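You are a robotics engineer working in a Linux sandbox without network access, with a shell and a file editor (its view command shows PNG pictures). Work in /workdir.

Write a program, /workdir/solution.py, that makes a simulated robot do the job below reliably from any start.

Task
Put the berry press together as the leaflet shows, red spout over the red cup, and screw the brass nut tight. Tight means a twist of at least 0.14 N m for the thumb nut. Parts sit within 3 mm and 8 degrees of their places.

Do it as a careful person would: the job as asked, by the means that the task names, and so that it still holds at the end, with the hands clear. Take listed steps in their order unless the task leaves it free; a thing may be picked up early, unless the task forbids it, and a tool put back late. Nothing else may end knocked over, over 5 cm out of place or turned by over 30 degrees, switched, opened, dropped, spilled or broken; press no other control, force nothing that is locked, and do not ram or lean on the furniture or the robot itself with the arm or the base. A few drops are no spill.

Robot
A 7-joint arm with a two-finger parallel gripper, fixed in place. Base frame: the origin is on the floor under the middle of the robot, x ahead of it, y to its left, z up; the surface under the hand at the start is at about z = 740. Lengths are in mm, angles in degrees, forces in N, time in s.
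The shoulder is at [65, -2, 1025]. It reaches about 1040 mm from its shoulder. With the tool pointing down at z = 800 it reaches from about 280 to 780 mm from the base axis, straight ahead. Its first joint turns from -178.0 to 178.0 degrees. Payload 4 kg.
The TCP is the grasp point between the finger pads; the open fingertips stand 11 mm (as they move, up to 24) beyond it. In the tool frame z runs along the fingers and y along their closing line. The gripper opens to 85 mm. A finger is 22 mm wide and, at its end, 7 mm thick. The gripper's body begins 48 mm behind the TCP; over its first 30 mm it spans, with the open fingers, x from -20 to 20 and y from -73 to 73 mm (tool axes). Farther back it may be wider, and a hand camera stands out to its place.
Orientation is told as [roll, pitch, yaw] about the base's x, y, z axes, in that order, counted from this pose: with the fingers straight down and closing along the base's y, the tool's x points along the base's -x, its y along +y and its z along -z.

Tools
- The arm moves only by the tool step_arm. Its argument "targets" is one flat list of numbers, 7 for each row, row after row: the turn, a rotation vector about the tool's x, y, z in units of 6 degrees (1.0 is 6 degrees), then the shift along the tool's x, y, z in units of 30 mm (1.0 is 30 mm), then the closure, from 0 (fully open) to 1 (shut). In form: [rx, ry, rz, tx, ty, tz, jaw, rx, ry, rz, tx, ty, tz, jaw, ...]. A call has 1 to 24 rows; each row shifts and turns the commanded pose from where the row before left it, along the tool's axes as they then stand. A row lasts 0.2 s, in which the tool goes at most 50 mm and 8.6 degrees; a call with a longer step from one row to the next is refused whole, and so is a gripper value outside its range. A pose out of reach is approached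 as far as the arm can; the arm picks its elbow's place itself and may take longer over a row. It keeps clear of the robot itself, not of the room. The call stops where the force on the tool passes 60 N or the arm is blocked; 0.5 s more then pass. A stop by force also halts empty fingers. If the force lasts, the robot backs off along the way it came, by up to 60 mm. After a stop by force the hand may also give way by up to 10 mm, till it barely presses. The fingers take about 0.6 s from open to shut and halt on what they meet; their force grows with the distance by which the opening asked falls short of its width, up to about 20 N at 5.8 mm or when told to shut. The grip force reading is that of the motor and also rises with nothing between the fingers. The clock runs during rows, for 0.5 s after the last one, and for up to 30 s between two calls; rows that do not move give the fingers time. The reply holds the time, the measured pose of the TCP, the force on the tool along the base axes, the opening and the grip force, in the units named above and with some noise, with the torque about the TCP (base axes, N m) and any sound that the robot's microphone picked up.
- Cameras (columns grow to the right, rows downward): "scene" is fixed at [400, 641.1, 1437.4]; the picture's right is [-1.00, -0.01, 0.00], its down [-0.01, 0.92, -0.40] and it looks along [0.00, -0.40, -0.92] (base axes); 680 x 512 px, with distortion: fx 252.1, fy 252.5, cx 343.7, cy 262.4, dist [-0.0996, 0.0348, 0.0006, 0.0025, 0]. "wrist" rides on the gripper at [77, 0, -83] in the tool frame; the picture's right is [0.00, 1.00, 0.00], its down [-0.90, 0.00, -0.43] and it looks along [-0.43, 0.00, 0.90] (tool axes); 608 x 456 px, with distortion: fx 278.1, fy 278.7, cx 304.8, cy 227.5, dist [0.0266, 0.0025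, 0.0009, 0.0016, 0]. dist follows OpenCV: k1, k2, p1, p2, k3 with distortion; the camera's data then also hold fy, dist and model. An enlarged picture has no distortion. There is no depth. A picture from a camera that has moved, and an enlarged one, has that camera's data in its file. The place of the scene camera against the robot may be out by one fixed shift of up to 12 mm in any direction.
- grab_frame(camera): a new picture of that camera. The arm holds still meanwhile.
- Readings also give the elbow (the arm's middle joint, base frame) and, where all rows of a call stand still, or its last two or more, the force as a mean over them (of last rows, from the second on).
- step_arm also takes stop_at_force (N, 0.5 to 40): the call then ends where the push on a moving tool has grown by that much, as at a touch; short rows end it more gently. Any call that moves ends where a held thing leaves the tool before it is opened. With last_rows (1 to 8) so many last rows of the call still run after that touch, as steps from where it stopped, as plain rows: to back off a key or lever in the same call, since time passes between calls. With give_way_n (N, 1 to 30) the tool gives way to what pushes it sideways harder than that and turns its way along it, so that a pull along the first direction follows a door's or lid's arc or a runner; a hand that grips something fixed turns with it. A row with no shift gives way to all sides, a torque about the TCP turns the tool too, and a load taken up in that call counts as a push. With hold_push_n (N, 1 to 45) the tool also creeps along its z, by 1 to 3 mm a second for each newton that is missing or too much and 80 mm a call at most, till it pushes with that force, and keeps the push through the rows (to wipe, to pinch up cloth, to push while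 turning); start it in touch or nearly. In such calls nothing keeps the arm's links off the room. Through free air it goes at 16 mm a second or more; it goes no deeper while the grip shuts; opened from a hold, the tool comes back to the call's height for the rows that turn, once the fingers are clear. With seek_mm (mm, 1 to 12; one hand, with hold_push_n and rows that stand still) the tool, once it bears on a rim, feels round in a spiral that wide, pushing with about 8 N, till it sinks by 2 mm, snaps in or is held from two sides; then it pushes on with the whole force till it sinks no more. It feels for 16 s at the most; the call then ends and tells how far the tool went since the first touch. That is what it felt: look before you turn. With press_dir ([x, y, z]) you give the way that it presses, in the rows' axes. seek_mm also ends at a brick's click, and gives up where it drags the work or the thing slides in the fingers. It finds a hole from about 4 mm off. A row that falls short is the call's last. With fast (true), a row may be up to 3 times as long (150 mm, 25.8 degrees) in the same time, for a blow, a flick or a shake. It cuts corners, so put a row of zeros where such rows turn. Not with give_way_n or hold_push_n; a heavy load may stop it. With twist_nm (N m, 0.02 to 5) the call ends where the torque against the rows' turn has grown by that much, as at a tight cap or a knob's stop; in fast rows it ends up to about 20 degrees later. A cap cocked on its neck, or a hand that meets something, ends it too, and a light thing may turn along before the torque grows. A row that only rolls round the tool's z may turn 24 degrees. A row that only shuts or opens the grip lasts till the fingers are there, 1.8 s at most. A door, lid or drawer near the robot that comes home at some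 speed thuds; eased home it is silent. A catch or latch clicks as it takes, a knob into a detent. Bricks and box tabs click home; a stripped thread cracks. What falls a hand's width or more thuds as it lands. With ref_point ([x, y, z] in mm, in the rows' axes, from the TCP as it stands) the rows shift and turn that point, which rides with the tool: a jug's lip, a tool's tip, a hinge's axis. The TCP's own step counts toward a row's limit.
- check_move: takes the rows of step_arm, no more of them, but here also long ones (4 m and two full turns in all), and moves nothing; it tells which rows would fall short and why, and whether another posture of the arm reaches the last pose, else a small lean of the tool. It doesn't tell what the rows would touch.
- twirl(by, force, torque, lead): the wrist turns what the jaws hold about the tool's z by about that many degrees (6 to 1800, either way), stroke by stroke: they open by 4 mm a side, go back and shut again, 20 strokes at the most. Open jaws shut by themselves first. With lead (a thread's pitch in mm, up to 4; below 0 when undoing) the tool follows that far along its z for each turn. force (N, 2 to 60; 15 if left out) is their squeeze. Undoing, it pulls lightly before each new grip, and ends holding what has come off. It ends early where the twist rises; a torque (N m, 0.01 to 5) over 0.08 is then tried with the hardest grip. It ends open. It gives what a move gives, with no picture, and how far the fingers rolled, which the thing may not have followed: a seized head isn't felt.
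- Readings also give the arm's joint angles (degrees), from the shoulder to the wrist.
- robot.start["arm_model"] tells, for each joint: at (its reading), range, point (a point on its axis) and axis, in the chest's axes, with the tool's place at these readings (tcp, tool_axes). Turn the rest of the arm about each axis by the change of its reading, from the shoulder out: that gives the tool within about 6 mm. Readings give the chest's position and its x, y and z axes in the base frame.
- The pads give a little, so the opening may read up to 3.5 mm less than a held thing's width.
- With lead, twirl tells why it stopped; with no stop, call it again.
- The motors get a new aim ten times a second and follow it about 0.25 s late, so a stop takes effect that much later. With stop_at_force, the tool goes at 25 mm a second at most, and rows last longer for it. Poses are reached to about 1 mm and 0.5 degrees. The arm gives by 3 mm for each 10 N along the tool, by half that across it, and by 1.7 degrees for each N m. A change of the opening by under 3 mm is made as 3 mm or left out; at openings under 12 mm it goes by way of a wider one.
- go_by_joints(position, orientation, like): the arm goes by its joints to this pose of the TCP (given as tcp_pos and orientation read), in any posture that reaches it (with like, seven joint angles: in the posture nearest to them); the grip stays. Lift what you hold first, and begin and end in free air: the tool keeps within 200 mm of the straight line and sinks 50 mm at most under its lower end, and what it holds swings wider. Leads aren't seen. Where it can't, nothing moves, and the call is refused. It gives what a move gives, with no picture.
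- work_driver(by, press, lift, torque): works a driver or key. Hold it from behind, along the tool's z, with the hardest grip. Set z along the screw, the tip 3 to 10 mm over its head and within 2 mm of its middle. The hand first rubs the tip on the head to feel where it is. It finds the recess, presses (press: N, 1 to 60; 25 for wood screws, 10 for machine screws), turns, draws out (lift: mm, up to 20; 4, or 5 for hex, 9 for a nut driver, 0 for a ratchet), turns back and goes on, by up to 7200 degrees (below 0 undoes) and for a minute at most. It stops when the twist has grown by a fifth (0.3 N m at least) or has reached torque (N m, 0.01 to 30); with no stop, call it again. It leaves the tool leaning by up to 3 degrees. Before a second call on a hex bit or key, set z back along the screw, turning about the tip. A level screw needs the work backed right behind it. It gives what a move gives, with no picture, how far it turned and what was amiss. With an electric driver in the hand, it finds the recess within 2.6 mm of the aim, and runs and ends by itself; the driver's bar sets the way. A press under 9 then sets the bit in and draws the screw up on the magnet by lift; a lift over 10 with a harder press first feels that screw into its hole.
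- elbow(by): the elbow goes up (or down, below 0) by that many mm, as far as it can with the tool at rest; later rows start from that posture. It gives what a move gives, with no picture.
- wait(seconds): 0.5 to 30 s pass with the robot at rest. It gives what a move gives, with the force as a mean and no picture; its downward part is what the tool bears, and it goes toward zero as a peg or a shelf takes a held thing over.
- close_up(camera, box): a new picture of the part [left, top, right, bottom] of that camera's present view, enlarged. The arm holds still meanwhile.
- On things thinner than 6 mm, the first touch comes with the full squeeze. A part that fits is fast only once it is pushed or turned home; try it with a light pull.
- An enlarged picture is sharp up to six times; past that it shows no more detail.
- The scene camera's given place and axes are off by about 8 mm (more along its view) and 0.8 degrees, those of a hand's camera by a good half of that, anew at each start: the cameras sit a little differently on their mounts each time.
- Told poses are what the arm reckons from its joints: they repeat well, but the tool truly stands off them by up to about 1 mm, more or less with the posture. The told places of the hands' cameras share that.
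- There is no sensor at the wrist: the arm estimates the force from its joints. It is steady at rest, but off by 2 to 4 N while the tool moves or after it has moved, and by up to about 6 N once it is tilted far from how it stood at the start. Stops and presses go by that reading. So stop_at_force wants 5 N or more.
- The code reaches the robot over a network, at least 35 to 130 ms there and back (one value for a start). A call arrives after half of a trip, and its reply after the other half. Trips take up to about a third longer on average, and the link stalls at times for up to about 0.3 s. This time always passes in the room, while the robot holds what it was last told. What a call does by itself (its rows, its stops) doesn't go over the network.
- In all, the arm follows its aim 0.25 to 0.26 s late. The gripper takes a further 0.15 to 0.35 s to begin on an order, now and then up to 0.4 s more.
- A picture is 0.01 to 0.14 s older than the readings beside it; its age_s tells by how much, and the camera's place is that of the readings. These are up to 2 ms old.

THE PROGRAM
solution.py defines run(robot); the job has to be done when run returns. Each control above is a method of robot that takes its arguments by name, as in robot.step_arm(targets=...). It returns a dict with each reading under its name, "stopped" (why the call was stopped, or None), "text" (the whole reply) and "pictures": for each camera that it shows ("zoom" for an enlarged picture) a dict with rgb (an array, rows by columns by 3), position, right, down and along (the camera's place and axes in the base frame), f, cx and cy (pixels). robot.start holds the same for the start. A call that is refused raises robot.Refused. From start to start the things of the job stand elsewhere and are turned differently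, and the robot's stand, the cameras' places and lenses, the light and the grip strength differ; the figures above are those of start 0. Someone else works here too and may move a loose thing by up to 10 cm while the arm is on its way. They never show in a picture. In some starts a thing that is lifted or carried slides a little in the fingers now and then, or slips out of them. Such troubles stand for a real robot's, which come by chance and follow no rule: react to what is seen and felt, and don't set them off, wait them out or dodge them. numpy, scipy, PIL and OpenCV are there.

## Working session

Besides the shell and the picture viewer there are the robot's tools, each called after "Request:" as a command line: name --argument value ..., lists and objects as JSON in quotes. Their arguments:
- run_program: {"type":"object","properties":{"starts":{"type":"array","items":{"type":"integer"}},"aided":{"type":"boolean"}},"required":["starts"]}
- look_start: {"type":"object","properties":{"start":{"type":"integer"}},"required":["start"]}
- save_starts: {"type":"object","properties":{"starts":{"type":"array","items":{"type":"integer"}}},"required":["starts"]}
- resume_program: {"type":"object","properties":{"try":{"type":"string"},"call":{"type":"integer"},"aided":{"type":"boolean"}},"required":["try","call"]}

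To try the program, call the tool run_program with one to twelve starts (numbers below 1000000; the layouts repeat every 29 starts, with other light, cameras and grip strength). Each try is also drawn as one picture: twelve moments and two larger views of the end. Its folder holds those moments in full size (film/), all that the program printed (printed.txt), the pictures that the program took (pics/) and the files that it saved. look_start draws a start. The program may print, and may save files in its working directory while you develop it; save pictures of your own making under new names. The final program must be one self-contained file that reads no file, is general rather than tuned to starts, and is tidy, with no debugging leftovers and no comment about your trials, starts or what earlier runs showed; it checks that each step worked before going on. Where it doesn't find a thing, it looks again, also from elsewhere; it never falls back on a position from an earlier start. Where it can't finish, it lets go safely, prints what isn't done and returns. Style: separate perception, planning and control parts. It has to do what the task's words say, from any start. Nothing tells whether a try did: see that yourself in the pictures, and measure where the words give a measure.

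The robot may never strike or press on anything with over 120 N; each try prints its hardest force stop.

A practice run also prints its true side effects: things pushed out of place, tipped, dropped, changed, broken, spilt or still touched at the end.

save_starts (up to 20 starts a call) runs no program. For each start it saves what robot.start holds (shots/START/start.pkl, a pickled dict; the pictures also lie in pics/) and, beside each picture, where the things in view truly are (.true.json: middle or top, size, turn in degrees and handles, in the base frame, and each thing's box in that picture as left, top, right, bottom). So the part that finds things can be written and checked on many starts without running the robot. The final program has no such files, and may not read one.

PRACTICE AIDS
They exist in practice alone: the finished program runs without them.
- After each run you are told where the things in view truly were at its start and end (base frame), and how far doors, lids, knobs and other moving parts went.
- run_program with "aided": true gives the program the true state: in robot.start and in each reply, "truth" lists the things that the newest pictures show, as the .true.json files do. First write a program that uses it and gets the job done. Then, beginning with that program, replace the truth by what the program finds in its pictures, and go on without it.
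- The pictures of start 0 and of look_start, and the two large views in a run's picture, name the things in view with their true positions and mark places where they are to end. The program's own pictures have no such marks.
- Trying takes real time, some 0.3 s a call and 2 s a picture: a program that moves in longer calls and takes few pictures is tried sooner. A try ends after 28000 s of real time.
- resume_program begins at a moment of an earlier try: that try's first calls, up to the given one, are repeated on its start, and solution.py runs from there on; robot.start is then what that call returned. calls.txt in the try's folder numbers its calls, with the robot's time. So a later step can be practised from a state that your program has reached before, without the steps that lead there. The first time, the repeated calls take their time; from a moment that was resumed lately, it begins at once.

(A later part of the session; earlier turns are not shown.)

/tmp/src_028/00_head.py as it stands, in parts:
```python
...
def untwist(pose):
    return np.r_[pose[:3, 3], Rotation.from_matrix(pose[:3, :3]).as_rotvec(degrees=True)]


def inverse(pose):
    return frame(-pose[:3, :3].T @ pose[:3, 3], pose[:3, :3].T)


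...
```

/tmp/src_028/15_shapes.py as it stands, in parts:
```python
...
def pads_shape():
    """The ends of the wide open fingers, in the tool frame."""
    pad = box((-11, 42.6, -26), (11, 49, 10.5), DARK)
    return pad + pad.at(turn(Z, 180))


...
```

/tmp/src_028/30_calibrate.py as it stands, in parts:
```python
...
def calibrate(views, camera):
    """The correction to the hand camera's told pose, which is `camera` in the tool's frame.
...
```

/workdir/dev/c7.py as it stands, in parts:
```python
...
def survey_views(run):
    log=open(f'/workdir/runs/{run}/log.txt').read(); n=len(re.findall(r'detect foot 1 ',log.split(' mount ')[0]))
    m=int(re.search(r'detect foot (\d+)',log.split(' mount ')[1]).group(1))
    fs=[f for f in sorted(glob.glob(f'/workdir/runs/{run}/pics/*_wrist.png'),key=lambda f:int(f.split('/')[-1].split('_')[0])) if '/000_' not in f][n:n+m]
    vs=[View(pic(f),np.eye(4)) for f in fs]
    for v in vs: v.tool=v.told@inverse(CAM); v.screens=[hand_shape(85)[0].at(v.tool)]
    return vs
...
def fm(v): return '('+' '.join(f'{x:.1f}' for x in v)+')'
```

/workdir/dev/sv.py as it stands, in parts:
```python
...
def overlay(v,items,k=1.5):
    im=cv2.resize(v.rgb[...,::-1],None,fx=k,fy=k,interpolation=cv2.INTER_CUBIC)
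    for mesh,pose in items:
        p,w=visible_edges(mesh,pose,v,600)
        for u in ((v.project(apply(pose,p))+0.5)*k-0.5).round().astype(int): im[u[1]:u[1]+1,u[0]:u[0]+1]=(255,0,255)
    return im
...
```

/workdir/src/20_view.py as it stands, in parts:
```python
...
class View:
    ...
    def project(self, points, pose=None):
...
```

```bash
cd /workdir; cat src/30_calibrate.py src/20_view.py
```

```text
def ray_gaps(mount, first, second, rays, other_rays):
    """By how many pixels' worth pairs of rays miss each other, and whether they meet at a fair range."""
    a, b = first.told @ mount, second.told @ mount
    rays, other_rays, baseline = rays @ a[:3, :3].T, other_rays @ b[:3, :3].T, (b - a)[:3, 3]
    normals = np.cross(rays, other_rays)
    spread = np.linalg.norm(normals, axis=1) + 1e-9
    ranges = np.array([np.sum(np.cross(baseline, r) * normals, axis=1) / spread ** 2 for r in (rays, other_rays)])
    gaps = normals @ baseline / spread / (0.4 + 0.0008 * np.linalg.norm(ranges, axis=0))
    return gaps, (spread > 0.05) & np.all((ranges > 150) & (ranges < 1200), axis=0)


def matched_rays(views):
    """For each pair of views, the rays to the features that both show."""
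    detector, features = cv2.SIFT_create(1500, contrastThreshold=0.015), []
    for view in views:
        spots, looks = detector.detectAndCompute(cv2.cvtColor(view.rgb, cv2.COLOR_RGB2GRAY), None)
        features.append((view, view.rays(np.array([spot.pt for spot in spots]) - 0.25), looks))
    for (first, rays, looks), (second, other_rays, other_looks) in itertools.combinations(features, 2):
        matches = np.array([(best.queryIdx, best.trainIdx) for best, next_best in
                            cv2.BFMatcher().knnMatch(looks, other_looks, k=2)
                            if best.distance < 0.75 * next_best.distance], int).reshape(-1, 2)
        rays, other_rays = rays[matches[:, 0]], other_rays[matches[:, 1]]
        gaps, fair = ray_gaps(np.eye(4), first, second, rays, other_rays)
        fair &= np.abs(gaps) < 25
        yield first, second, rays[fair], other_rays[fair]


def calibrate(views, camera):
    """The correction to the hand camera's told pose, which is `camera` in the tool's frame.

    The open finger pads give its shift, and the features that the views share give its turn about them."""
    def mount_for(rotation):
        return inverse(camera) @ twist(np.r_[0, 0, 0, rotation]) @ shifted

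    def misfit(rotation):
        return np.concatenate([ray_gaps(mount_for(rotation), *pair)[0] for pair in pairs] + [rotation / 0.6])

    pairs, own_views, mount = list(matched_rays(views)), [copy(view) for view in views], np.eye(4)
    for slack in (4, 1):
        for view in own_views:
            view.told, view.mount, view.screens = camera, mount, []
        pads = fit_pose(pads_shape(), np.eye(4), own_views, np.eye(4), np.array([slack, slack, slack, 0, 0, 0]))
        shifted, rotation = inverse(pads.pose) @ camera @ mount, np.zeros(3)
        for tolerance in (5, 2, 1, 0.5):
            rotation = least_squares(misfit, rotation, loss="cauchy", f_scale=tolerance).x
        mount = mount_for(rotation)
    return mount

# ======================================================================================
# Perception
# ======================================================================================

TINT_OF = np.array([GREEN, RED, CREAM, DARK, BRASS, BIRCH, -1, CREAM, CREAM, -1])


def ramp(value, zero, one):
    return np.clip((value - zero) / (one - zero), 0, 1)


def tint_maps(rgb):
    """How well each pixel matches the colours GREEN to WOOD, from 0 to 1; WOOD is the table top's."""
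    r, g, b = np.log(cv2.GaussianBlur(rgb.astype(np.float32), (0, 0), 0.8) + 8).transpose(2, 0, 1)
    warm, yellow = r - g, g - b
    woody = (np.abs(warm - 0.3) < 0.12) & (np.abs(yellow - 0.38) < 0.2)
    wood = [np.median(v[woody]) if woody.mean() > 0.1 else usual for v, usual in ((warm, 0.26), (yellow, 0.32), (g, 4.5))]
    share = (warm * wood[0] + yellow * wood[1]) / (wood[0] ** 2 + wood[1] ** 2)
    stray = np.hypot(warm - share * wood[0], yellow - share * wood[1])
    light = g - wood[2]
    grey = ramp(share, 0.65, 0.45) * ramp(share, -0.6, -0.4) * ramp(stray, 0.2, 0.13)
    return np.dstack([ramp(warm, -0.08, -0.18) * ramp(yellow, 0.6, 0.45) * ramp(yellow, -0.1, 0),
                      ramp(warm - 0.6 * yellow, 0.22, 0.38),
                      grey * ramp(light, -0.35, 0.15),
                      grey * ramp(light, 0.25, -0.1),
                      ramp(yellow - warm, 0.2, 0.36) * ramp(warm, -0.1, 0.05),
                      ramp(share, 0.35, 0.55) * ramp(stray, 0.2, 0.14) * ramp(light, 0.2, 0.45),
                      ramp(share, 0.4, 0.6) * ramp(share, 2.1, 1.8) * ramp(stray, 0.15, 0.1)]).astype(np.float16)


class View:
    """A picture with its camera; a hand camera's told pose is corrected by the shared `mount`.

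    `screens` are meshes that may hide what is looked for, the robot's own hand first."""

    def __init__(self, picture, mount, screens=()):
        self.rgb = np.asarray(picture["rgb"])
        self.size = np.array(self.rgb.shape[1::-1])
        self.focal = np.array([picture["f"], picture.get("fy", picture["f"])], float)
        self.centre = np.array([picture["cx"], picture["cy"]], float)
        self.distortion = np.array(picture.get("dist", np.zeros(5)), float)
        axes = np.array([picture[key] for key in ("right", "down", "along")], float).T
        self.told = frame(picture["position"], Rotation.from_matrix(axes).as_matrix())
        self.mount, self.screens, self.edge_fields = mount, list(screens), {}
        self.smooth = np.sqrt(cv2.GaussianBlur(self.rgb.astype(np.float32), (0, 0), 0.8) + 8) * 16

    @property
    def pose(self):
        return self.told @ self.mount

    @cached_property
    def tints(self):
        return tint_maps(self.rgb)

    @cached_property
    def unscreened(self):
        """1 where the picture isn't covered by the robot's own hand."""
        return 1 - self.silhouette(self.screens[:1], 5)

    def edge_field(self, blur):
        """Edge strength times (cos, sin) of twice the edge's direction, spread over about `blur` pixels."""
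        level = round(2 * np.log2(max(blur, 0.7)))
        if level not in self.edge_fields:
            dx, dy = (cv2.Sobel(self.smooth, cv2.CV_32F, *order, scale=0.125) for order in ((1, 0), (0, 1)))
            xx, xy, yy = (dx * dx).sum(axis=2), (dx * dy).sum(axis=2), (dy * dy).sum(axis=2)
            field = np.dstack([xx - yy, 2 * xy]) / (xx + yy + 30)[..., None]
            self.edge_fields[level] = cv2.GaussianBlur(field, (0, 0), 2 ** (level / 2)).astype(np.float16)
        return self.edge_fields[level]

    def silhouette(self, meshes, margin):
        """1 where the meshes lie in the picture, grown by `margin` pixels."""
        mask = np.zeros(self.rgb.shape[:2], np.uint8)
        for mesh in meshes:
            ahead = apply(inverse(self.pose), mesh.faces)[..., 2].min(axis=1) > 10
            for corners in self.project(mesh.faces[ahead]):
                cv2.fillConvexPoly(mask, corners.round().astype(np.int32), 1)
        return cv2.dilate(mask, np.ones((2 * margin + 1,) * 2, np.uint8)).astype(np.float32)

    def project(self, points, pose=None):
        local = apply(inverse(self.pose if pose is None else pose), points)
        x, y = np.moveaxis(np.clip(local[..., :2] / np.maximum(local[..., 2:], 1.0), -2, 2), -1, 0)
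        k1, k2, p1, p2, _ = self.distortion
        r2 = x * x + y * y
        gain = 1 + k1 * r2 + k2 * r2 * r2
        bent = [x * gain + 2 * p1 * x * y + p2 * (r2 + 2 * x * x), y * gain + 2 * p2 * x * y + p1 * (r2 + 2 * y * y)]
        return np.stack(bent, axis=-1) * self.focal + self.centre

    def rays(self, pixels):
        """The directions of these pixels in the camera's own frame."""
        matrix = np.array([[self.focal[0], 0, self.centre[0]], [0, self.focal[1], self.centre[1]], [0, 0, 1]])
        flat = cv2.undistortPoints(np.asarray(pixels, float).reshape(-1, 1, 2), matrix, self.distortion)[:, 0]
        return unit(np.c_[flat, np.ones(len(flat))])

    def on_level(self, pixels, z):
        """Where the rays through these pixels reach the height z."""
        rays = self.rays(pixels) @ self.pose[:3, :3].T
        return self.pose[:3, 3] + rays * ((z - self.pose[2, 3]) / np.minimum(rays[:, 2:], -1e-3))

    def contains(self, pixels, margin=2):
        return np.all((pixels >= margin) & (pixels < self.size - 1 - margin), axis=-1)

    def scale(self, point):
        """Pixels per mm at a point."""
        return self.focal[0] / max((point - self.pose[:3, 3]) @ self.pose[:3, 2], 1.0)

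    def sample(self, image, pixels, border=cv2.BORDER_REPLICATE):
        grid = pixels.astype(np.float32).reshape(len(pixels), -1, 2)
        values = cv2.remap(np.asarray(image, np.float32), grid, None, cv2.INTER_LINEAR, borderMode=border)
        return values.reshape(pixels.shape[:-1] + image.shape[2:])


def hidden(points, eye, meshes):
    """Which points lie behind an opaque face of the meshes, seen from the eye."""
    rays = (points - eye).astype(np.float32)
    result = np.zeros(len(points), bool)
    for mesh in meshes:
        corners = mesh.faces - eye
        depth = np.sum(corners[:, 0] * mesh.normals, axis=1)
        front = (depth < 0) & (mesh.colours != CLEAR)
        corners, depth = corners[front], depth[front].astype(np.float32)
        walls = np.cross(corners, np.roll(corners, -1, axis=1)).astype(np.float32)
        behind = rays @ mesh.normals[front].T.astype(np.float32) < depth - 0.3
        for k in range(4):
            behind &= rays @ walls[:, k].T <= 0
        result |= behind.any(axis=1)
    return result


def visible_edges(mesh, pose, view, count=500):
    """Points on the creases and outlines that the view shows, and their directions (own frame)."""
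    eye = view.pose[:3, 3]
    own_eye = apply(inverse(pose), eye)
    facing = np.einsum("ijk,ik->ij", mesh.sides, own_eye - mesh.edges.mean(axis=1)) > 0
    edges = mesh.edges[(facing[:, 0] != facing[:, 1]) | (mesh.creased & facing.any(axis=1))]
    way = edges[:, 1] - edges[:, 0]
    ends = view.project(apply(pose, edges))
    lengths = np.linalg.norm(ends[:, 1] - ends[:, 0], axis=1) * view.contains(ends, -view.size[0] / 3).any(axis=1)
    marks = np.r_[0, np.cumsum(lengths)]
    spots = np.linspace(0, marks[-1], min(count, int(marks[-1] / 2)) + 2)[1:-1]
    index = np.searchsorted(marks, spots) - 1
    points = edges[index, 0] + way[index] * ((spots - marks[index]) / lengths[index])[:, None]
    world = apply(pose, points)
    keep = view.contains(view.project(world), 4) & ~hidden(points, own_eye, [mesh]) & ~hidden(world, eye, view.screens)
    return points[keep], unit(way[index])[keep]


def edge_normals(view, pose, points, ways):
    pixels = view.project(apply(pose, points))
    along = unit(view.project(apply(pose, points + 0.2 * ways)) - pixels)
    return pixels, along[:, ::-1] * (1, -1)


def edge_profile(view, pixels, normals, reach):
    """The strength of the edges that cross each normal, from -reach to reach pixels."""
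    steps = np.arange(-reach - 1, reach + 2)[None, :, None]
    along = normals[:, None, ::-1] * (1, -1)
    line = pixels[:, None] + steps * normals[:, None]
    colours = sum(view.sample(view.smooth, line + k * along) for k in (-3, -1.5, 0, 1.5, 3)) / 5
    return np.linalg.norm(colours[:, 2:] - colours[:, :-2], axis=2) / 2


def edge_candidates(view, pixels, normals, reach, count=4):
    """Offsets along each normal of its strongest edges, and their weights from 0 to 1."""
    strength = edge_profile(view, pixels, normals, int(reach) + 2)
    left, middle, right = strength[:, :-2], strength[:, 1:-1], strength[:, 2:]
    peaks = np.where((middle > left) & (middle >= right) & (middle > 1.5), middle, 0)
    offsets = np.arange(middle.shape[1]) - middle.shape[1] // 2 \
        + 0.5 * (left - right) / np.minimum(left - 2 * middle + right, -1e-6)
    best = np.argsort(-peaks, axis=1)[:, :count]
    peaks = np.take_along_axis(peaks, best, axis=1)
    return np.take_along_axis(offsets, best, axis=1), peaks / (peaks + 6)
```

```bash
cd /workdir; for r in runs/02[4-9]_* runs/03*; do [ -f $r/log.txt ] && echo $(basename $r) $(grep -m1 " mount " $r/log.txt | cut -d' ' -f3-) $(grep -m1 "inspect foot" $r/log.txt | grep -o "err([^)]*)") $(grep -m2 "watch" $r/log.txt | grep -o "err([^)]*)"); done
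```

```text
024_start1 (0.45 -2.06 -5.83 0.01 0.03 -0.24) err(0.4 1.7 -0.3) err(-0.1 0.1 -1.2) err(2.9 1.3 -0.3)
024_start10 (-0.06 1.21 -0.71 0.49 -0.06 -0.12) err(0.9 0.3 0.0) err(1.3 0.8 -2.3) err(-5.3 -101.6 827.9)
024_start12 (0.69 2.74 -1.40 0.14 0.01 0.26) err(-0.4 -0.5 -0.2) err(0.0 -1.3 0.0) err(-1.0 -1.9 -3.3)
024_start13 (-2.11 -5.87 -3.86 -0.36 0.41 0.24) err(1.0 -0.2 0.1) err(0.8 -0.2 1.2) err(-4.3 -0.7 -7.0)
024_start14 (-1.55 -1.03 -3.64 -0.12 -0.03 0.32) err(0.6 0.1 1.9) err(0.4 -1.9 3.2) err(-0.6 -1.8 3.4)
024_start7 (1.44 -1.05 -7.16 -0.32 0.28 0.02) err(0.4 -0.5 0.8) err(-0.1 -0.3 0.2) err(0.5 -0.2 1.9)
025_start12 (1.25 2.43 -1.90 0.11 -0.04 0.28) err(-0.5 -0.5 0.3) err(0.1 -0.9 0.0) err(-0.9 -1.1 0.7)
025_start13 (-1.57 -5.57 -3.41 -0.31 0.35 0.26) err(1.4 -0.1 -0.3) err(1.0 -1.0 0.6) err(-0.6 -2.0 -0.5)
025_start14 (-1.18 -0.07 -3.11 -0.08 -0.08 0.36) err(-0.4 -1.3 1.8) err(0.2 -3.1 1.8) err(-1.6 -1.4 2.0)
025_start2 (0.89 0.17 3.76 0.42 0.44 0.00) err(-0.6 0.1 1.0) err(-0.5 -1.0 0.9) err(0.7 -0.7 0.8)
025_start29 (2.11 -1.92 -0.88 0.06 0.07 -0.56) err(0.5 0.2 0.1) err(0.5 -0.6 -0.4) err(-0.2 -0.2 0.2)
025_start32 (-0.76 -1.98 -7.76 -0.68 0.28 -0.73) err(-0.1 0.2 -1.1) err(-1.0 -2.5 3.5) err(5.6 2.6 -1.2)
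025_start33 (4.66 2.38 2.87 -0.17 0.19 -0.02) err(0.6 0.5 0.5) err(-0.8 -0.1 1.2) err(-1.0 0.2 1.3)
025_start35 (0.95 2.87 -2.78 0.00 -0.40 -0.08) err(0.8 -1.0 0.1) err(1.6 -1.1 -0.1) err(-0.1 -1.8 0.4)
025_start37 (-0.65 -1.55 -1.42 -0.22 -0.08 0.64) err(-0.0 0.7 -1.0) err(0.5 -0.0 -2.0) err(-0.4 0.1 -2.5)
025_start6 (-2.44 -0.43 4.34 -0.17 0.20 0.21) err(-0.7 0.1 -0.2) err(-0.6 -0.6 -1.1) err(-0.5 -0.2 -1.2)
026_start14 err(-1.8 0.1 -0.2) err(-1.1 -1.0 -1.0)
027_start1 (0.30 -1.52 -6.61 0.06 0.08 -0.25) err(0.5 1.4 0.5) err(0.4 0.2 -0.0) err(0.1 0.8 0.1)
027_start10 (-0.80 1.48 -1.22 0.53 0.04 -0.13) err(0.9 0.2 0.4) err(0.3 0.3 -0.8) err(0.5 -0.7 -0.6)
027_start11 (-0.36 -2.42 2.70 -0.72 0.16 -0.20) err(-0.2 1.0 -0.6) err(0.2 0.4 -0.8) err(-0.0 1.0 -0.2)
027_start7 (1.41 -1.50 -6.30 -0.37 0.27 0.01) err(0.1 -0.3 0.1) err(0.9 0.4 0.0) err(0.2 0.8 -0.0)
028_start15 (0.93 -0.77 -1.20 0.14 -0.47 -0.16)
028_start16 (-1.44 -3.50 2.49 -0.25 -0.04 0.22)
028_start17 (-0.85 0.34 -0.21 -0.75 -0.08 -0.12)
028_start18 (-1.45 0.95 -0.13 -0.11 -0.02 -0.01)
028_start19 (3.86 1.25 -9.98 0.20 0.44 0.14)
028_start20 (3.70 -1.29 4.49 -0.37 0.35 0.19)
028_start21 (-0.52 1.48 -0.41 0.30 0.27 -0.08)
028_start22 (1.61 4.75 4.60 -0.12 -0.46 -0.03)
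029_start1 (0.35 -1.52 -6.60 0.05 0.05 -0.26) err(0.3 1.4 0.5) err(-0.2 -0.3 0.8) err(-0.6 0.2 0.5)
029_start11 (-0.33 -2.42 2.69 -0.72 0.16 -0.15) err(-0.3 0.9 -0.5) err(-0.5 0.2 -1.2) err(-0.3 0.8 -1.1)
029_start15 (0.91 -0.80 -1.18 0.13 -0.49 -0.21) err(-0.3 0.2 -0.2) err(0.1 -0.5 -0.2) err(-0.5 -0.2 -0.7)
029_start7 (1.34 -1.51 -6.31 -0.38 0.30 -0.00) err(0.3 -0.5 0.2) err(-0.1 0.4 1.1) err(0.4 0.3 0.6)
030_start87 (2.11 1.28 -0.00 0.23 0.07 0.21)
030_start88 (-1.92 5.39 -8.86 0.01 0.17 0.22)
030_start89 (1.95 -2.31 -4.31 0.18 0.00 0.25)
030_start90 (3.87 -1.25 6.50 0.77 0.38 0.20) err(0.5 -1.7 0.9) err(0.3 0.1 0.2) err(-0.3 0.4 0.8)
030_start91 (1.60 -2.51 -9.39 -0.26 -0.16 0.06)
030_start92 (2.78 0.73 9.11 -0.70 -0.59 -0.53)
030_start93 (0.84 -1.07 -7.77 0.03 -0.42 0.11)
030_start94 (-2.12 -1.43 3.75 -0.10 -0.28 -0.40) err(-1.3 0.1 -0.3) err(-0.9 -0.7 -0.4) err(-1.6 0.4 -0.5)
030_start95 (-3.39 1.68 7.28 -0.64 -0.18 0.48) err(-0.2 0.1 -0.2) err(-0.8 0.8 -1.2) err(-0.0 0.3 -0.7)
030_start96 (4.86 3.60 1.21 0.04 0.47 0.24)
030_start97 (3.01 -0.24 -3.30 0.33 -0.06 -0.27) err(-0.3 0.0 0.4) err(0.4 -0.9 -0.7) err(0.2 -0.8 -0.2)
030_start98 (1.92 -6.17 4.14 -0.09 -0.32 0.32)
031_start87 (2.11 1.31 -0.01 0.25 0.06 0.20) err(-0.8 1.5 0.3) err(-1.4 0.3 -0.2) err(-1.4 1.1 -0.5)
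031_start88 (-1.88 5.34 -8.86 -0.01 0.15 0.22) err(1.1 0.5 -0.9) err(0.4 0.1 -0.9) err(-0.1 0.3 -0.4)
031_start89 (2.00 -2.30 -4.32 0.19 -0.02 0.27) err(-1.2 -0.2 0.1) err(-1.0 -0.8 -1.0) err(-0.8 -0.6 -1.1)
031_start91 (1.60 -2.48 -9.39 -0.24 -0.15 0.08) err(0.2 -0.2 -0.3) err(-0.1 0.1 -0.5) err(0.3 0.5 -0.7)
031_start92 (2.77 0.73 9.11 -0.68 -0.58 -0.55) err(0.5 -0.1 3.4) err(3.3 -1.5 2.7) err(2.3 -2.1 3.8)
031_start93 (0.85 -1.08 -7.76 0.03 -0.42 0.11) err(-0.2 1.3 0.2) err(-0.9 0.3 -0.7) err(-0.8 0.7 -0.4)
031_start96 (4.90 3.61 1.21 0.05 0.45 0.24) err(1.0 0.0 0.0) err(1.2 -0.2 -0.6) err(0.8 -0.6 -0.5)
031_start98 (1.94 -6.20 4.15 -0.11 -0.36 0.28) err(0.3 -0.2 -0.2) err(0.6 0.5 0.1) err(0.0 -0.7 -0.6)
```

```bash
cd /workdir; cat src/25_fit.py; grep -n "def pads_shape" -A14 src/15_shapes.py; grep -n "def hand_shape" -A22 src/15_shapes.py; cat dev/c7.py | head -40; cat dev/sv.py
```

```text
@dataclass
class Fit:
    pose: np.ndarray
    score: float
    colour: float = 1.0
    doubt: float = 0.0

    @property
    def quality(self):
        return self.score * self.colour ** 0.25 - self.doubt


def edge_merits(mesh, pose, views, anchor):
    """A function that rates steps (shifts and turns in the frame `anchor`) by the edges they land on."""
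    tracks = []
    for view in views:
        points, ways = visible_edges(mesh, pose, view, 260)
        if len(points):
            normals = edge_normals(view, pose, points, ways)[1]
            double = np.c_[normals[:, 0] ** 2 - normals[:, 1] ** 2, 2 * normals[:, 0] * normals[:, 1]]
            tracks.append((view, apply(inverse(anchor) @ pose, points), double))

    def merits(steps, blur):
        spins = Rotation.from_rotvec(steps[:, 3:], degrees=True).as_matrix()
        merit = np.zeros(len(steps))
        for view, points, double in tracks:
            pixels = view.project(apply(anchor, points @ spins.transpose(0, 2, 1) + steps[:, None, :3]))
            response = view.sample(view.edge_field(blur * view.scale(anchor[:3, 3])), pixels)
            merit += np.sum(response * double, axis=(1, 2)) / max(len(points), 100)
        return merit
    return merits


def glance(mesh, pose, views):
    """A quick rating of a pose that may be a few mm out."""
    steps = np.random.default_rng(1).normal(size=(400, 6)) * (2.5, 2.5, 2.5, 0, 0, 0)
    return edge_merits(mesh, pose, views, frame(apply(pose, mesh.faces).mean(axis=(0, 1))))(steps, 1.0).max()


def search_poses(mesh, pose, views, anchor, spread):
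    """A few distinct poses that lay the mesh's edges on the pictures' edges.

    The pose is varied in the frame `anchor`, by about `spread` (three shifts, three turns)."""
    rng, merits = np.random.default_rng(1), edge_merits(mesh, pose, views, anchor)
    leaders, width = np.zeros((1, 6)), spread
    for blur in max(spread[:3].max(), 1.5) * np.array([0.45, 0.3, 0.18, 0.1]):
        steps = np.vstack([leaders, leaders[rng.integers(len(leaders), size=800)] + rng.normal(size=(800, 6)) * width])
        leaders, width = steps[np.argsort(-merits(steps, blur))[:25]], width * 0.45
    distinct = []
    for step in leaders:
        if len(distinct) < 2 and all(np.max(np.abs(step - other) / (spread + 1e-6)) > 0.3 for other in distinct):
            distinct.append(step)
    return [anchor @ twist(step) @ inverse(anchor) @ pose for step in distinct]


class Track:
    """The edges of a mesh that one view shows. As the arm tells its pose only to about a mm, the view
    may see all of them `aside` by a few pixels."""

    def __init__(self, mesh, view):
        self.mesh, self.view, self.aside = mesh, view, np.zeros(2)
        self.points = self.ways = None

    def renew(self, pose):
        """Picks the edge points for this pose; tells whether there are enough."""
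        self.points, self.ways = visible_edges(self.mesh, pose, self.view)
        return len(self.points) > 20

    def settle_aside(self, pose):
        """Tries all small shifts for the one that lays most edge points on picture edges."""
        pixels, normals = edge_normals(self.view, pose, self.points, self.ways)
        scale, line = self.view.scale(pose[:3, 3]), np.linspace(-1.8, 1.8, 13)
        shifts, reach = np.array(list(itertools.product(line, line))), int(2.6 * scale) + 1
        strength = edge_profile(self.view, pixels, normals, reach)
        met = np.take_along_axis(strength, np.round(normals @ shifts.T * scale).astype(int) + reach, axis=1)
        self.aside = scale * shifts[np.argmax(np.mean(met / (met + 6), axis=0) * (1 - np.sum(shifts ** 2, axis=1) / 25))]

    def match(self, pose, tolerance):
        """For each edge point: pixel, normal, offset in pixels to the likeliest picture edge, and weight."""
        pixels, normals = edge_normals(self.view, pose, self.points, self.ways)
        sigma = max(tolerance * self.view.scale(pose[:3, 3]), 0.9)
        offsets, weights = edge_candidates(self.view, pixels + self.aside, normals, 2.5 * sigma)
        weights = weights * np.exp(-0.5 * (offsets / sigma) ** 2)
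        return pixels, normals, offsets[np.arange(len(offsets)), weights.argmax(axis=1)], weights.max(axis=1)

    def found(self, pose):
        """How well the picture shows each edge point, and its worth: the outline counts most, as glare can hide the rest."""
        pixels, normals, _, weights = self.match(pose, 0.45)
        body = self.view.silhouette([self.mesh.at(pose)], 0)
        inner = self.view.sample(body, pixels + 3 * normals) * self.view.sample(body, pixels - 3 * normals)
        trust = 1 - min(np.sum((self.aside / self.view.scale(pose[:3, 3])) ** 2) / 25, 1)
        return trust * np.minimum(weights / 0.45, 1), 1 - 0.65 * inner


def refine_pose(mesh, pose, views, anchor, spread):
    """Least-squares fit of the mesh's edges to those of the pictures."""
    nudges = [anchor @ twist(0.01 * row) @ inverse(anchor) for row in np.eye(6)]
    tracks = [Track(mesh, view) for view in views]
    for count, tolerance in enumerate((1.2, 0.9, 0.7, 0.5, 0.4, 0.3, 0.3)):
        tracks = [track for track in tracks if count % 3 or track.renew(pose)]
        if not tracks:
            return Fit(pose, 0.0)
        matrix = np.diag(np.r_[0.3 / np.maximum(spread, 1e-4) ** 2, np.ones(2 * len(tracks))])
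        vector = np.zeros(len(matrix))
        for track, own in zip(tracks, np.arange(6, len(matrix)).reshape(-1, 2)):
            if count == 1 and len(tracks) > 1:
                track.settle_aside(pose)
            pixels, normals, offsets, weights = track.match(pose, tolerance)
            slopes = np.zeros((len(matrix), len(pixels)))
            slopes[:6] = [np.sum((track.view.project(apply(nudge @ pose, track.points)) - pixels) * normals, axis=1) / 0.01
                          for nudge in nudges]
            slopes[own] = normals.T
            matrix += (slopes * weights) @ slopes.T
            vector += (slopes * weights) @ offsets
            matrix[own, own] += 0.1 * weights.sum()
            vector[own] -= 0.1 * weights.sum() * track.aside
        step = np.linalg.solve(matrix, vector)
        pose = anchor @ twist(np.clip(step[:6], -spread, spread)) @ inverse(anchor) @ pose
        for track, aside in zip(tracks, step[6:].reshape(-1, 2)):
            track.aside += aside
    found, worth = np.hstack([track.found(pose) for track in tracks])
    return Fit(pose, float(np.average(found, weights=worth)))


def fit_pose(mesh, pose, views, anchor, spread):
    starts = [pose] + search_poses(mesh, pose, views, anchor, spread)
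    return max((refine_pose(mesh, start, views, anchor, spread) for start in starts), key=lambda fit: fit.score)

77:def pads_shape():
78-    """The ends of the wide open fingers, in the tool frame."""
79-    pad = box((-11, 42.6, -26), (11, 49, 10.5), DARK)
80-    return pad + pad.at(turn(Z, 180))
81-
82-
83-def hand_shape(opening):
84-    """The gripper, its camera and the wrist, in the tool frame."""
85-    tip, y = fingertip_reach(opening), opening / 2
86-    knuckle = np.array([0, 55 + opening * 0.085, -64 - opening * 0.275])
87-    finger = box((-11, y, tip - 38), (11, y + 7.5, tip), DARK) + box((-8, y + 7, tip - 45), (8, y + 14, tip - 4), DARK)
88-    for start, end, width in (((0, y + 8, tip - 42), (0, y + 26, tip - 51), 14), ((0, y + 26, tip - 51), knuckle, 14),
89-                              ((0, y + 8, tip - 44), (0, 13, -78), 20)):
90-        way = np.array(end, float) - start
91-        link = box((-width, -6, -5), (width, 6, np.linalg.norm(way) + 5), DARK)
83:def hand_shape(opening):
84-    """The gripper, its camera and the wrist, in the tool frame."""
85-    tip, y = fingertip_reach(opening), opening / 2
86-    knuckle = np.array([0, 55 + opening * 0.085, -64 - opening * 0.275])
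87-    finger = box((-11, y, tip - 38), (11, y + 7.5, tip), DARK) + box((-8, y + 7, tip - 45), (8, y + 14, tip - 4), DARK)
88-    for start, end, width in (((0, y + 8, tip - 42), (0, y + 26, tip - 51), 14), ((0, y + 26, tip - 51), knuckle, 14),
89-                              ((0, y + 8, tip - 44), (0, 13, -78), 20)):
90-        way = np.array(end, float) - start
91-        link = box((-width, -6, -5), (width, 6, np.linalg.norm(way) + 5), DARK)
92-        finger += link.at(frame(start) @ turn(X, -np.degrees(np.arctan2(way[1], way[2]))))
93-    palm = loft([rectangle(30, 42, -90), rectangle(20, 40, -78), rectangle(16, 26, -48), rectangle(0, 0, -48)], DARK)
94-    wrist = lathe([(47, -360), (47, -150), (39, -125), (39, -80), (0, -80)], DARK, 12)
95-    fittings = box((-60, -20, -120), (-36, 20, -72), DARK) + box((38, -47, -175), (82, 47, -125), DARK)
96-    camera = box((-17, -17, -32), (17, 17, -1), DARK).at(frame(CAMERA) @ turn(Y, -25.5))
97-    return finger + finger.at(turn(Z, 180)) + palm + wrist + fittings, camera
98-
"""Calibration benchmark: refit traced inspect/watch records under other mounts."""
exec(open('/workdir/dev/sv.py').read())
import re,os
def survey_views(run):
    log=open(f'/workdir/runs/{run}/log.txt').read(); n=len(re.findall(r'detect foot 1 ',log.split(' mount ')[0]))
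    m=int(re.search(r'detect foot (\d+)',log.split(' mount ')[1]).group(1))
    fs=[f for f in sorted(glob.glob(f'/workdir/runs/{run}/pics/*_wrist.png'),key=lambda f:int(f.split('/')[-1].split('_')[0])) if '/000_' not in f][n:n+m]
    vs=[View(pic(f),np.eye(4)) for f in fs]
    for v in vs: v.tool=v.told@inverse(CAM); v.screens=[hand_shape(85)[0].at(v.tool)]
    return vs
def records(run,per=1):
    out=[]; seen={}
    for l in open(f'/workdir/runs/{run}/log.txt'):
        m=re.match(r'\[\d+\] o(\d+) (inspect|watch) (\w+).* s([\d.]+) c.*ttilt (\d+)',l)
        if m and float(m[4])>0.75 and m[3] in('pulp','juice','sieve','hopper','nut') and int(m[5])<4:
            key=(m[2],m[3]); seen[key]=seen.get(key,0)+1
            if seen[key]<=per: d=record(run,int(m[1])); d['kind']=m[2]; out.append(d)
    return out
def errors(recs,mount):
    E={'inspect':[],'watch':[]}
    for d in recs:
        v=d['views'][0]; pose=v.told@mount@inverse(v.told@d['mount'])@d['fit']
        for v in d['views']: v.mount=mount
        f=measure(d['part'],pose,d['views'],1.2,lean=1.5)
        E[d['kind']].append(apply(f.pose,d['part'].middle)-d['truth']['centre'])
    return {k:np.array(v) for k,v in E.items()}
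RUNS=[r.split('/')[-1] for r in sorted(glob.glob('/workdir/runs/025_start*'))]
def fm(v): return '('+' '.join(f'{x:.1f}' for x in v)+')'
import glob,json,pickle,time,sys
for f in sorted(glob.glob('/workdir/src/[0-5]*.py')): exec(open(f).read())
CAM=frame((76.8,0,-82.5),Rotation.from_matrix(np.array([[0,1,0],[-.9028,0,-.43],[-.43,0,.9028]]).T).as_matrix())
def pic(f):
    d=json.load(open(f[:-4]+'.json')); d['rgb']=cv2.imread(f)[...,::-1].copy(); return d
def survey(s,run='017',n=9):
    mount=np.eye(4); vs=[]
    for f in sorted(glob.glob(f'/workdir/runs/{run}_start{s}/pics/*_wrist.png'))[1:n+1]:
        v=View(pic(f),mount); v.tool=v.told@inverse(CAM); v.screens=[hand_shape(85)[0].at(v.tool)]; vs.append(v)
    return vs,mount,json.load(open(f'/workdir/runs/{run}_start{s}/truth.json'))
SHAPES={'berry press foot':foot_shape(),'pulp cup':cup_shape(CREAM),'juice cup':cup_shape(RED),'press bowl':bowl_shape(),'cone sieve':sieve_shape(),'auger':auger_shape(),'hopper':hopper_shape(),'berry press crank':crank_shape(),'thumb nut':nut_shape()}
def true_pose(t):
    return shift(t['centre'][0],t['centre'][1],t['foot_top_z'][0])@turn(Z,t['yaw'])@shift({'berry press crank':-42,'press bowl':2,'auger':-1}.get(t['name'],0))
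STARTS=[0,1,2,3,4,5,6,7,8,9,11,12]
def overlay(v,items,k=1.5):
    im=cv2.resize(v.rgb[...,::-1],None,fx=k,fy=k,interpolation=cv2.INTER_CUBIC)
    for mesh,pose in items:
        p,w=visible_edges(mesh,pose,v,600)
        for u in ((v.project(apply(pose,p))+0.5)*k-0.5).round().astype(int): im[u[1]:u[1]+1,u[0]:u[0]+1]=(255,0,255)
    return im
PARTS={'berry press foot':FOOT,'drying board':BOARD,'pulp cup':PULP_CUP,'juice cup':JUICE_CUP,'press bowl':BOWL,'cone sieve':SIEVE,'auger':AUGER,'hopper':HOPPER,'berry press crank':CRANK,'thumb nut':NUT}
MOUNTS=pickle.load(open('/workdir/dev/mounts.pkl','rb'))
ALL={p.name:p for p in (*PARTS.values(),ROD,SQUARE)}
def record(run,k):
    """A traced fit: its dict with real Views."""
    d=pickle.load(open(f'/workdir/runs/{run}/o{k:03d}.pkl','rb')); fs=[f for f in sorted(glob.glob(f'/workdir/runs/{run}/pics/*.png'),key=lambda f:int(f.split('/')[-1].split('_')[0])) if '/000_' not in f]
    d['part']=ALL[d['part']]; w=World(740); w.poses={ALL[n]:q for n,q in d['world'].items()}; vs=[]
    for i,T,op in d['views']:
        v=View(pic(fs[i-1]),d['mount'],[hand_shape(min(op+1,85))[0].at(T)]+w.meshes(d['pose'],d['part'])); v.tool=T; v.file=fs[i-1]; vs.append(v)
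    d['views']=vs; d['world']=w; d['tag']=glob.glob(f'/workdir/runs/{run}/o{k:03d}_*.jpg')[0].split('_',4)[-1][:-4] if True else ''
    return d
```

```bash
cd /workdir; cat src/60_arm.py; ls runs/031_start92/pics | head -20
```

```text
# ======================================================================================
# Control
# ======================================================================================

class Mishap(Exception):
    """A step went wrong in a way that another attempt may mend."""


class Impasse(Exception):
    """The job can't be taken any further."""


class Arm:
    """Moves the tool and the jaws, keeping track of the commanded pose `aim`."""

    def __init__(self, robot):
        self.robot, self.reading = robot, robot.start
        self.reach = Kinematics(robot.start)
        self.aim = self.tool
        self.closure = 0.0

    @property
    def tool(self):
        return tool_pose(self.reading)

    @property
    def opening(self):
        return self.reading["grip_width"]

    @property
    def joints(self):
        return np.array(self.reading["joint angles"], float)

    def rows(self, poses, pace):
        """The rows that lead through the poses, `pace` mm at a time, each with the pose it ends at."""
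        steps, last = [], self.aim
        for pose in poses:
            distance, angle = separation(last, pose)
            count = int(max(distance / pace, angle / 8.4)) + 1
            legs = [between(last, pose, k / count) for k in range(count + 1)]
            for a, b in zip(legs, legs[1:]):
                step = untwist(inverse(a) @ b)
                steps.append((np.r_[step[3:] / 6, step[:3] / 30, self.closure].tolist(), b))
            last = pose
        return steps

    def follow(self, poses, pace=45.0, **options):
        """Goes through the poses; tells whether it came to the last one without a stop."""
        steps = self.rows(poses, pace)
        for first in range(0, len(steps), 24):
            rows, ends = zip(*steps[first:first + 24])
            self.reading = self.robot.step_arm(targets=sum(rows, []), **options)
            if self.reading["stopped"] or "out of reach" in self.reading["text"]:
                self.aim = self.tool
                return False
            self.aim = ends[-1]
        return True

    def settle(self):
        """Corrects the drift of `aim`, with the tool at rest in free air."""
        distance, angle = separation(self.aim, self.tool)
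        self.aim = between(self.aim, self.tool, 0.9 if distance > 1.5 or angle > 0.8 else 0.35)

    def go(self, poses, pace=45.0):
        """Goes through free air along straight lines and comes to rest at the last pose."""
        if not self.follow([*poses, poses[-1], poses[-1]], pace):
            raise Mishap(f"the arm stopped short: {self.reading['stopped'] or 'out of reach'}")
        self.settle()

    def swing(self, goal, split=True):
        """Goes by the joints into the plain posture at the goal, in two legs if the tool would sink far on the way."""
        like, level = self.reach.posture(goal), min(self.aim[2, 3], goal[2, 3])
        if like is None:
            raise Mishap("the arm can't reach there")
        lowest = min(self.reach.swing(self.joints, like), key=lambda pose: pose[2, 3])
        if split and lowest[2, 3] < level - 32 and self.reach.posture(self.reach.overhead(lowest, level)) is not None:
            self.swing(self.reach.overhead(lowest, level), split=False)
        angles = Rotation.from_matrix(goal[:3, :3] @ TOOL_DOWN).as_euler("xyz", degrees=True)
        try:
            self.reading = self.robot.go_by_joints(position=goal[:3, 3].tolist(), orientation=angles.tolist(), like=like.tolist())
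        except self.robot.Refused:
            self.go([self.reach.overhead(pose, level) for pose in self.reach.swing(self.joints, like)[3:-1:3]] + [goal])
            return
        self.aim = self.tool
        if self.reading["stopped"]:
            raise Mishap(f"the arm stopped short: {self.reading['stopped']}")

    def transit(self, up, over, goal, opening=None):
        """Rises to `up`, sets the jaws there, swings to `over` and comes down to the goal."""
        if separation(self.aim, up)[0] > 5:
            self.go([up])
        if opening is not None and abs(opening - self.opening) > 2:
            self.jaws(opening)
        self.swing(over)
        self.go([goal])

    def feel(self, goal, force=8.0):
        """Goes gently towards the goal; tells whether it got there. A true touch stops it twice at one place."""
        for attempt in range(6):
            start, way = self.aim, (goal - self.aim)[:3, 3]
            if self.follow([goal], 10, stop_at_force=force):
                return True
            if "row's line" in (self.reading["stopped"] or ""):
                share = np.clip((self.tool - start)[:3, 3] @ way / (way @ way + 1e-6), -1, 1)
                self.aim = frame(start[:3, 3] + share * way, self.tool[:3, :3])
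            if attempt and separation(start, self.aim)[0] < 1.5:
                break
        return False

    def jaws(self, opening):
        self.closure = float(np.clip(1 - opening / 85, 0, 1))
        self.reading = self.robot.step_arm(targets=[0.0] * 6 + [self.closure])

    def meets_twist(self, torque):
        """Turns what the jaws hold a little; tells whether it resisted with that torque."""
        self.reading = self.robot.twirl(by=30, force=15, torque=torque, lead=THREAD_PITCH)
        self.aim = self.tool
        return "rose to the torque" in (self.reading["stopped"] or "")


class Eyes:
    """Takes pictures with the hand camera."""

    def __init__(self, arm):
        self.arm, self.mount = arm, np.eye(4)
        self.lens = View(arm.robot.start["pictures"]["wrist"], self.mount)
        self.camera = inverse(arm.tool) @ self.lens.told

    def look(self, points=None, screens=()):
        """The present view, enlarged round the points if there are any."""
        if points is None:
            picture = self.arm.robot.grab_frame(camera="wrist")["pictures"]["wrist"]
        else:
            picture = self.arm.robot.close_up(camera="wrist", box=self.box_round(points))["pictures"]["zoom"]
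        view = View(picture, self.mount)
        view.screens = [hand_shape(min(self.arm.opening + 1, 85))[0].at(self.tool_at(view)), *screens]
        return view

    def tool_at(self, view):
        """The tool's pose at the moment of a view; after a move the arm still creeps a little."""
        return view.told @ inverse(self.camera)

    def box_round(self, points):
        size = self.lens.size
        pixels = np.clip(self.lens.project(points, self.arm.tool @ self.camera @ self.mount), 0, size)
        low, high = pixels.min(axis=0), pixels.max(axis=0)
        half = size / 2 * np.clip(np.max((high - low + 24) / size), 1 / 6, 1)
        centre = np.clip((low + high) / 2, half, size - half)
        return np.r_[centre - half, centre + half].astype(int).tolist()
000_scene.json
000_scene.png
000_wrist.json
000_wrist.png
005_wrist.json
005_wrist.png
009_wrist.json
009_wrist.png
013_wrist.json
013_wrist.png
018_wrist.json
018_wrist.png
022_wrist.json
022_wrist.png
026_wrist.json
026_wrist.png
030_wrist.json
030_wrist.png
033_wrist.json
033_wrist.png
```

```bash
cd /workdir; cat > dev/c9.py <<'E'
exec(open('/workdir/dev/c7.py').read())
ims=[]
for run in sys.argv[1:]:
    vs=survey_views(run); cam=inverse(vs[0].tool)@vs[0].told
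    m=calibrate(vs,cam); print(run,fm(untwist(m)))
    for k in (0,4):
        v=copy(vs[k]); v.told,v.mount,v.screens=cam,m,[]
        im=overlay(v,[(pads_shape(),np.eye(4))],4)
        px=v.project(pads_shape().faces.reshape(-1,3)); lo=(px.min(0)-15).clip(0).astype(int)*4; hi=(px.max(0)+15).astype(int)*4
        ims.append(cv2.resize(im[lo[1]:hi[1],lo[0]:hi[0]],(1500,420)))
cv2.imwrite('/workdir/view/c9.png',np.vstack(ims))
E
OMP_NUM_THREADS=1 python dev/c9.py 031_start92 031_start91
```

```text
031_start92 (-0.6 2.9 12.8 -0.4 -0.2 -0.5)
031_start91 (1.9 -2.7 -9.3 -0.3 -0.2 0.1)
```

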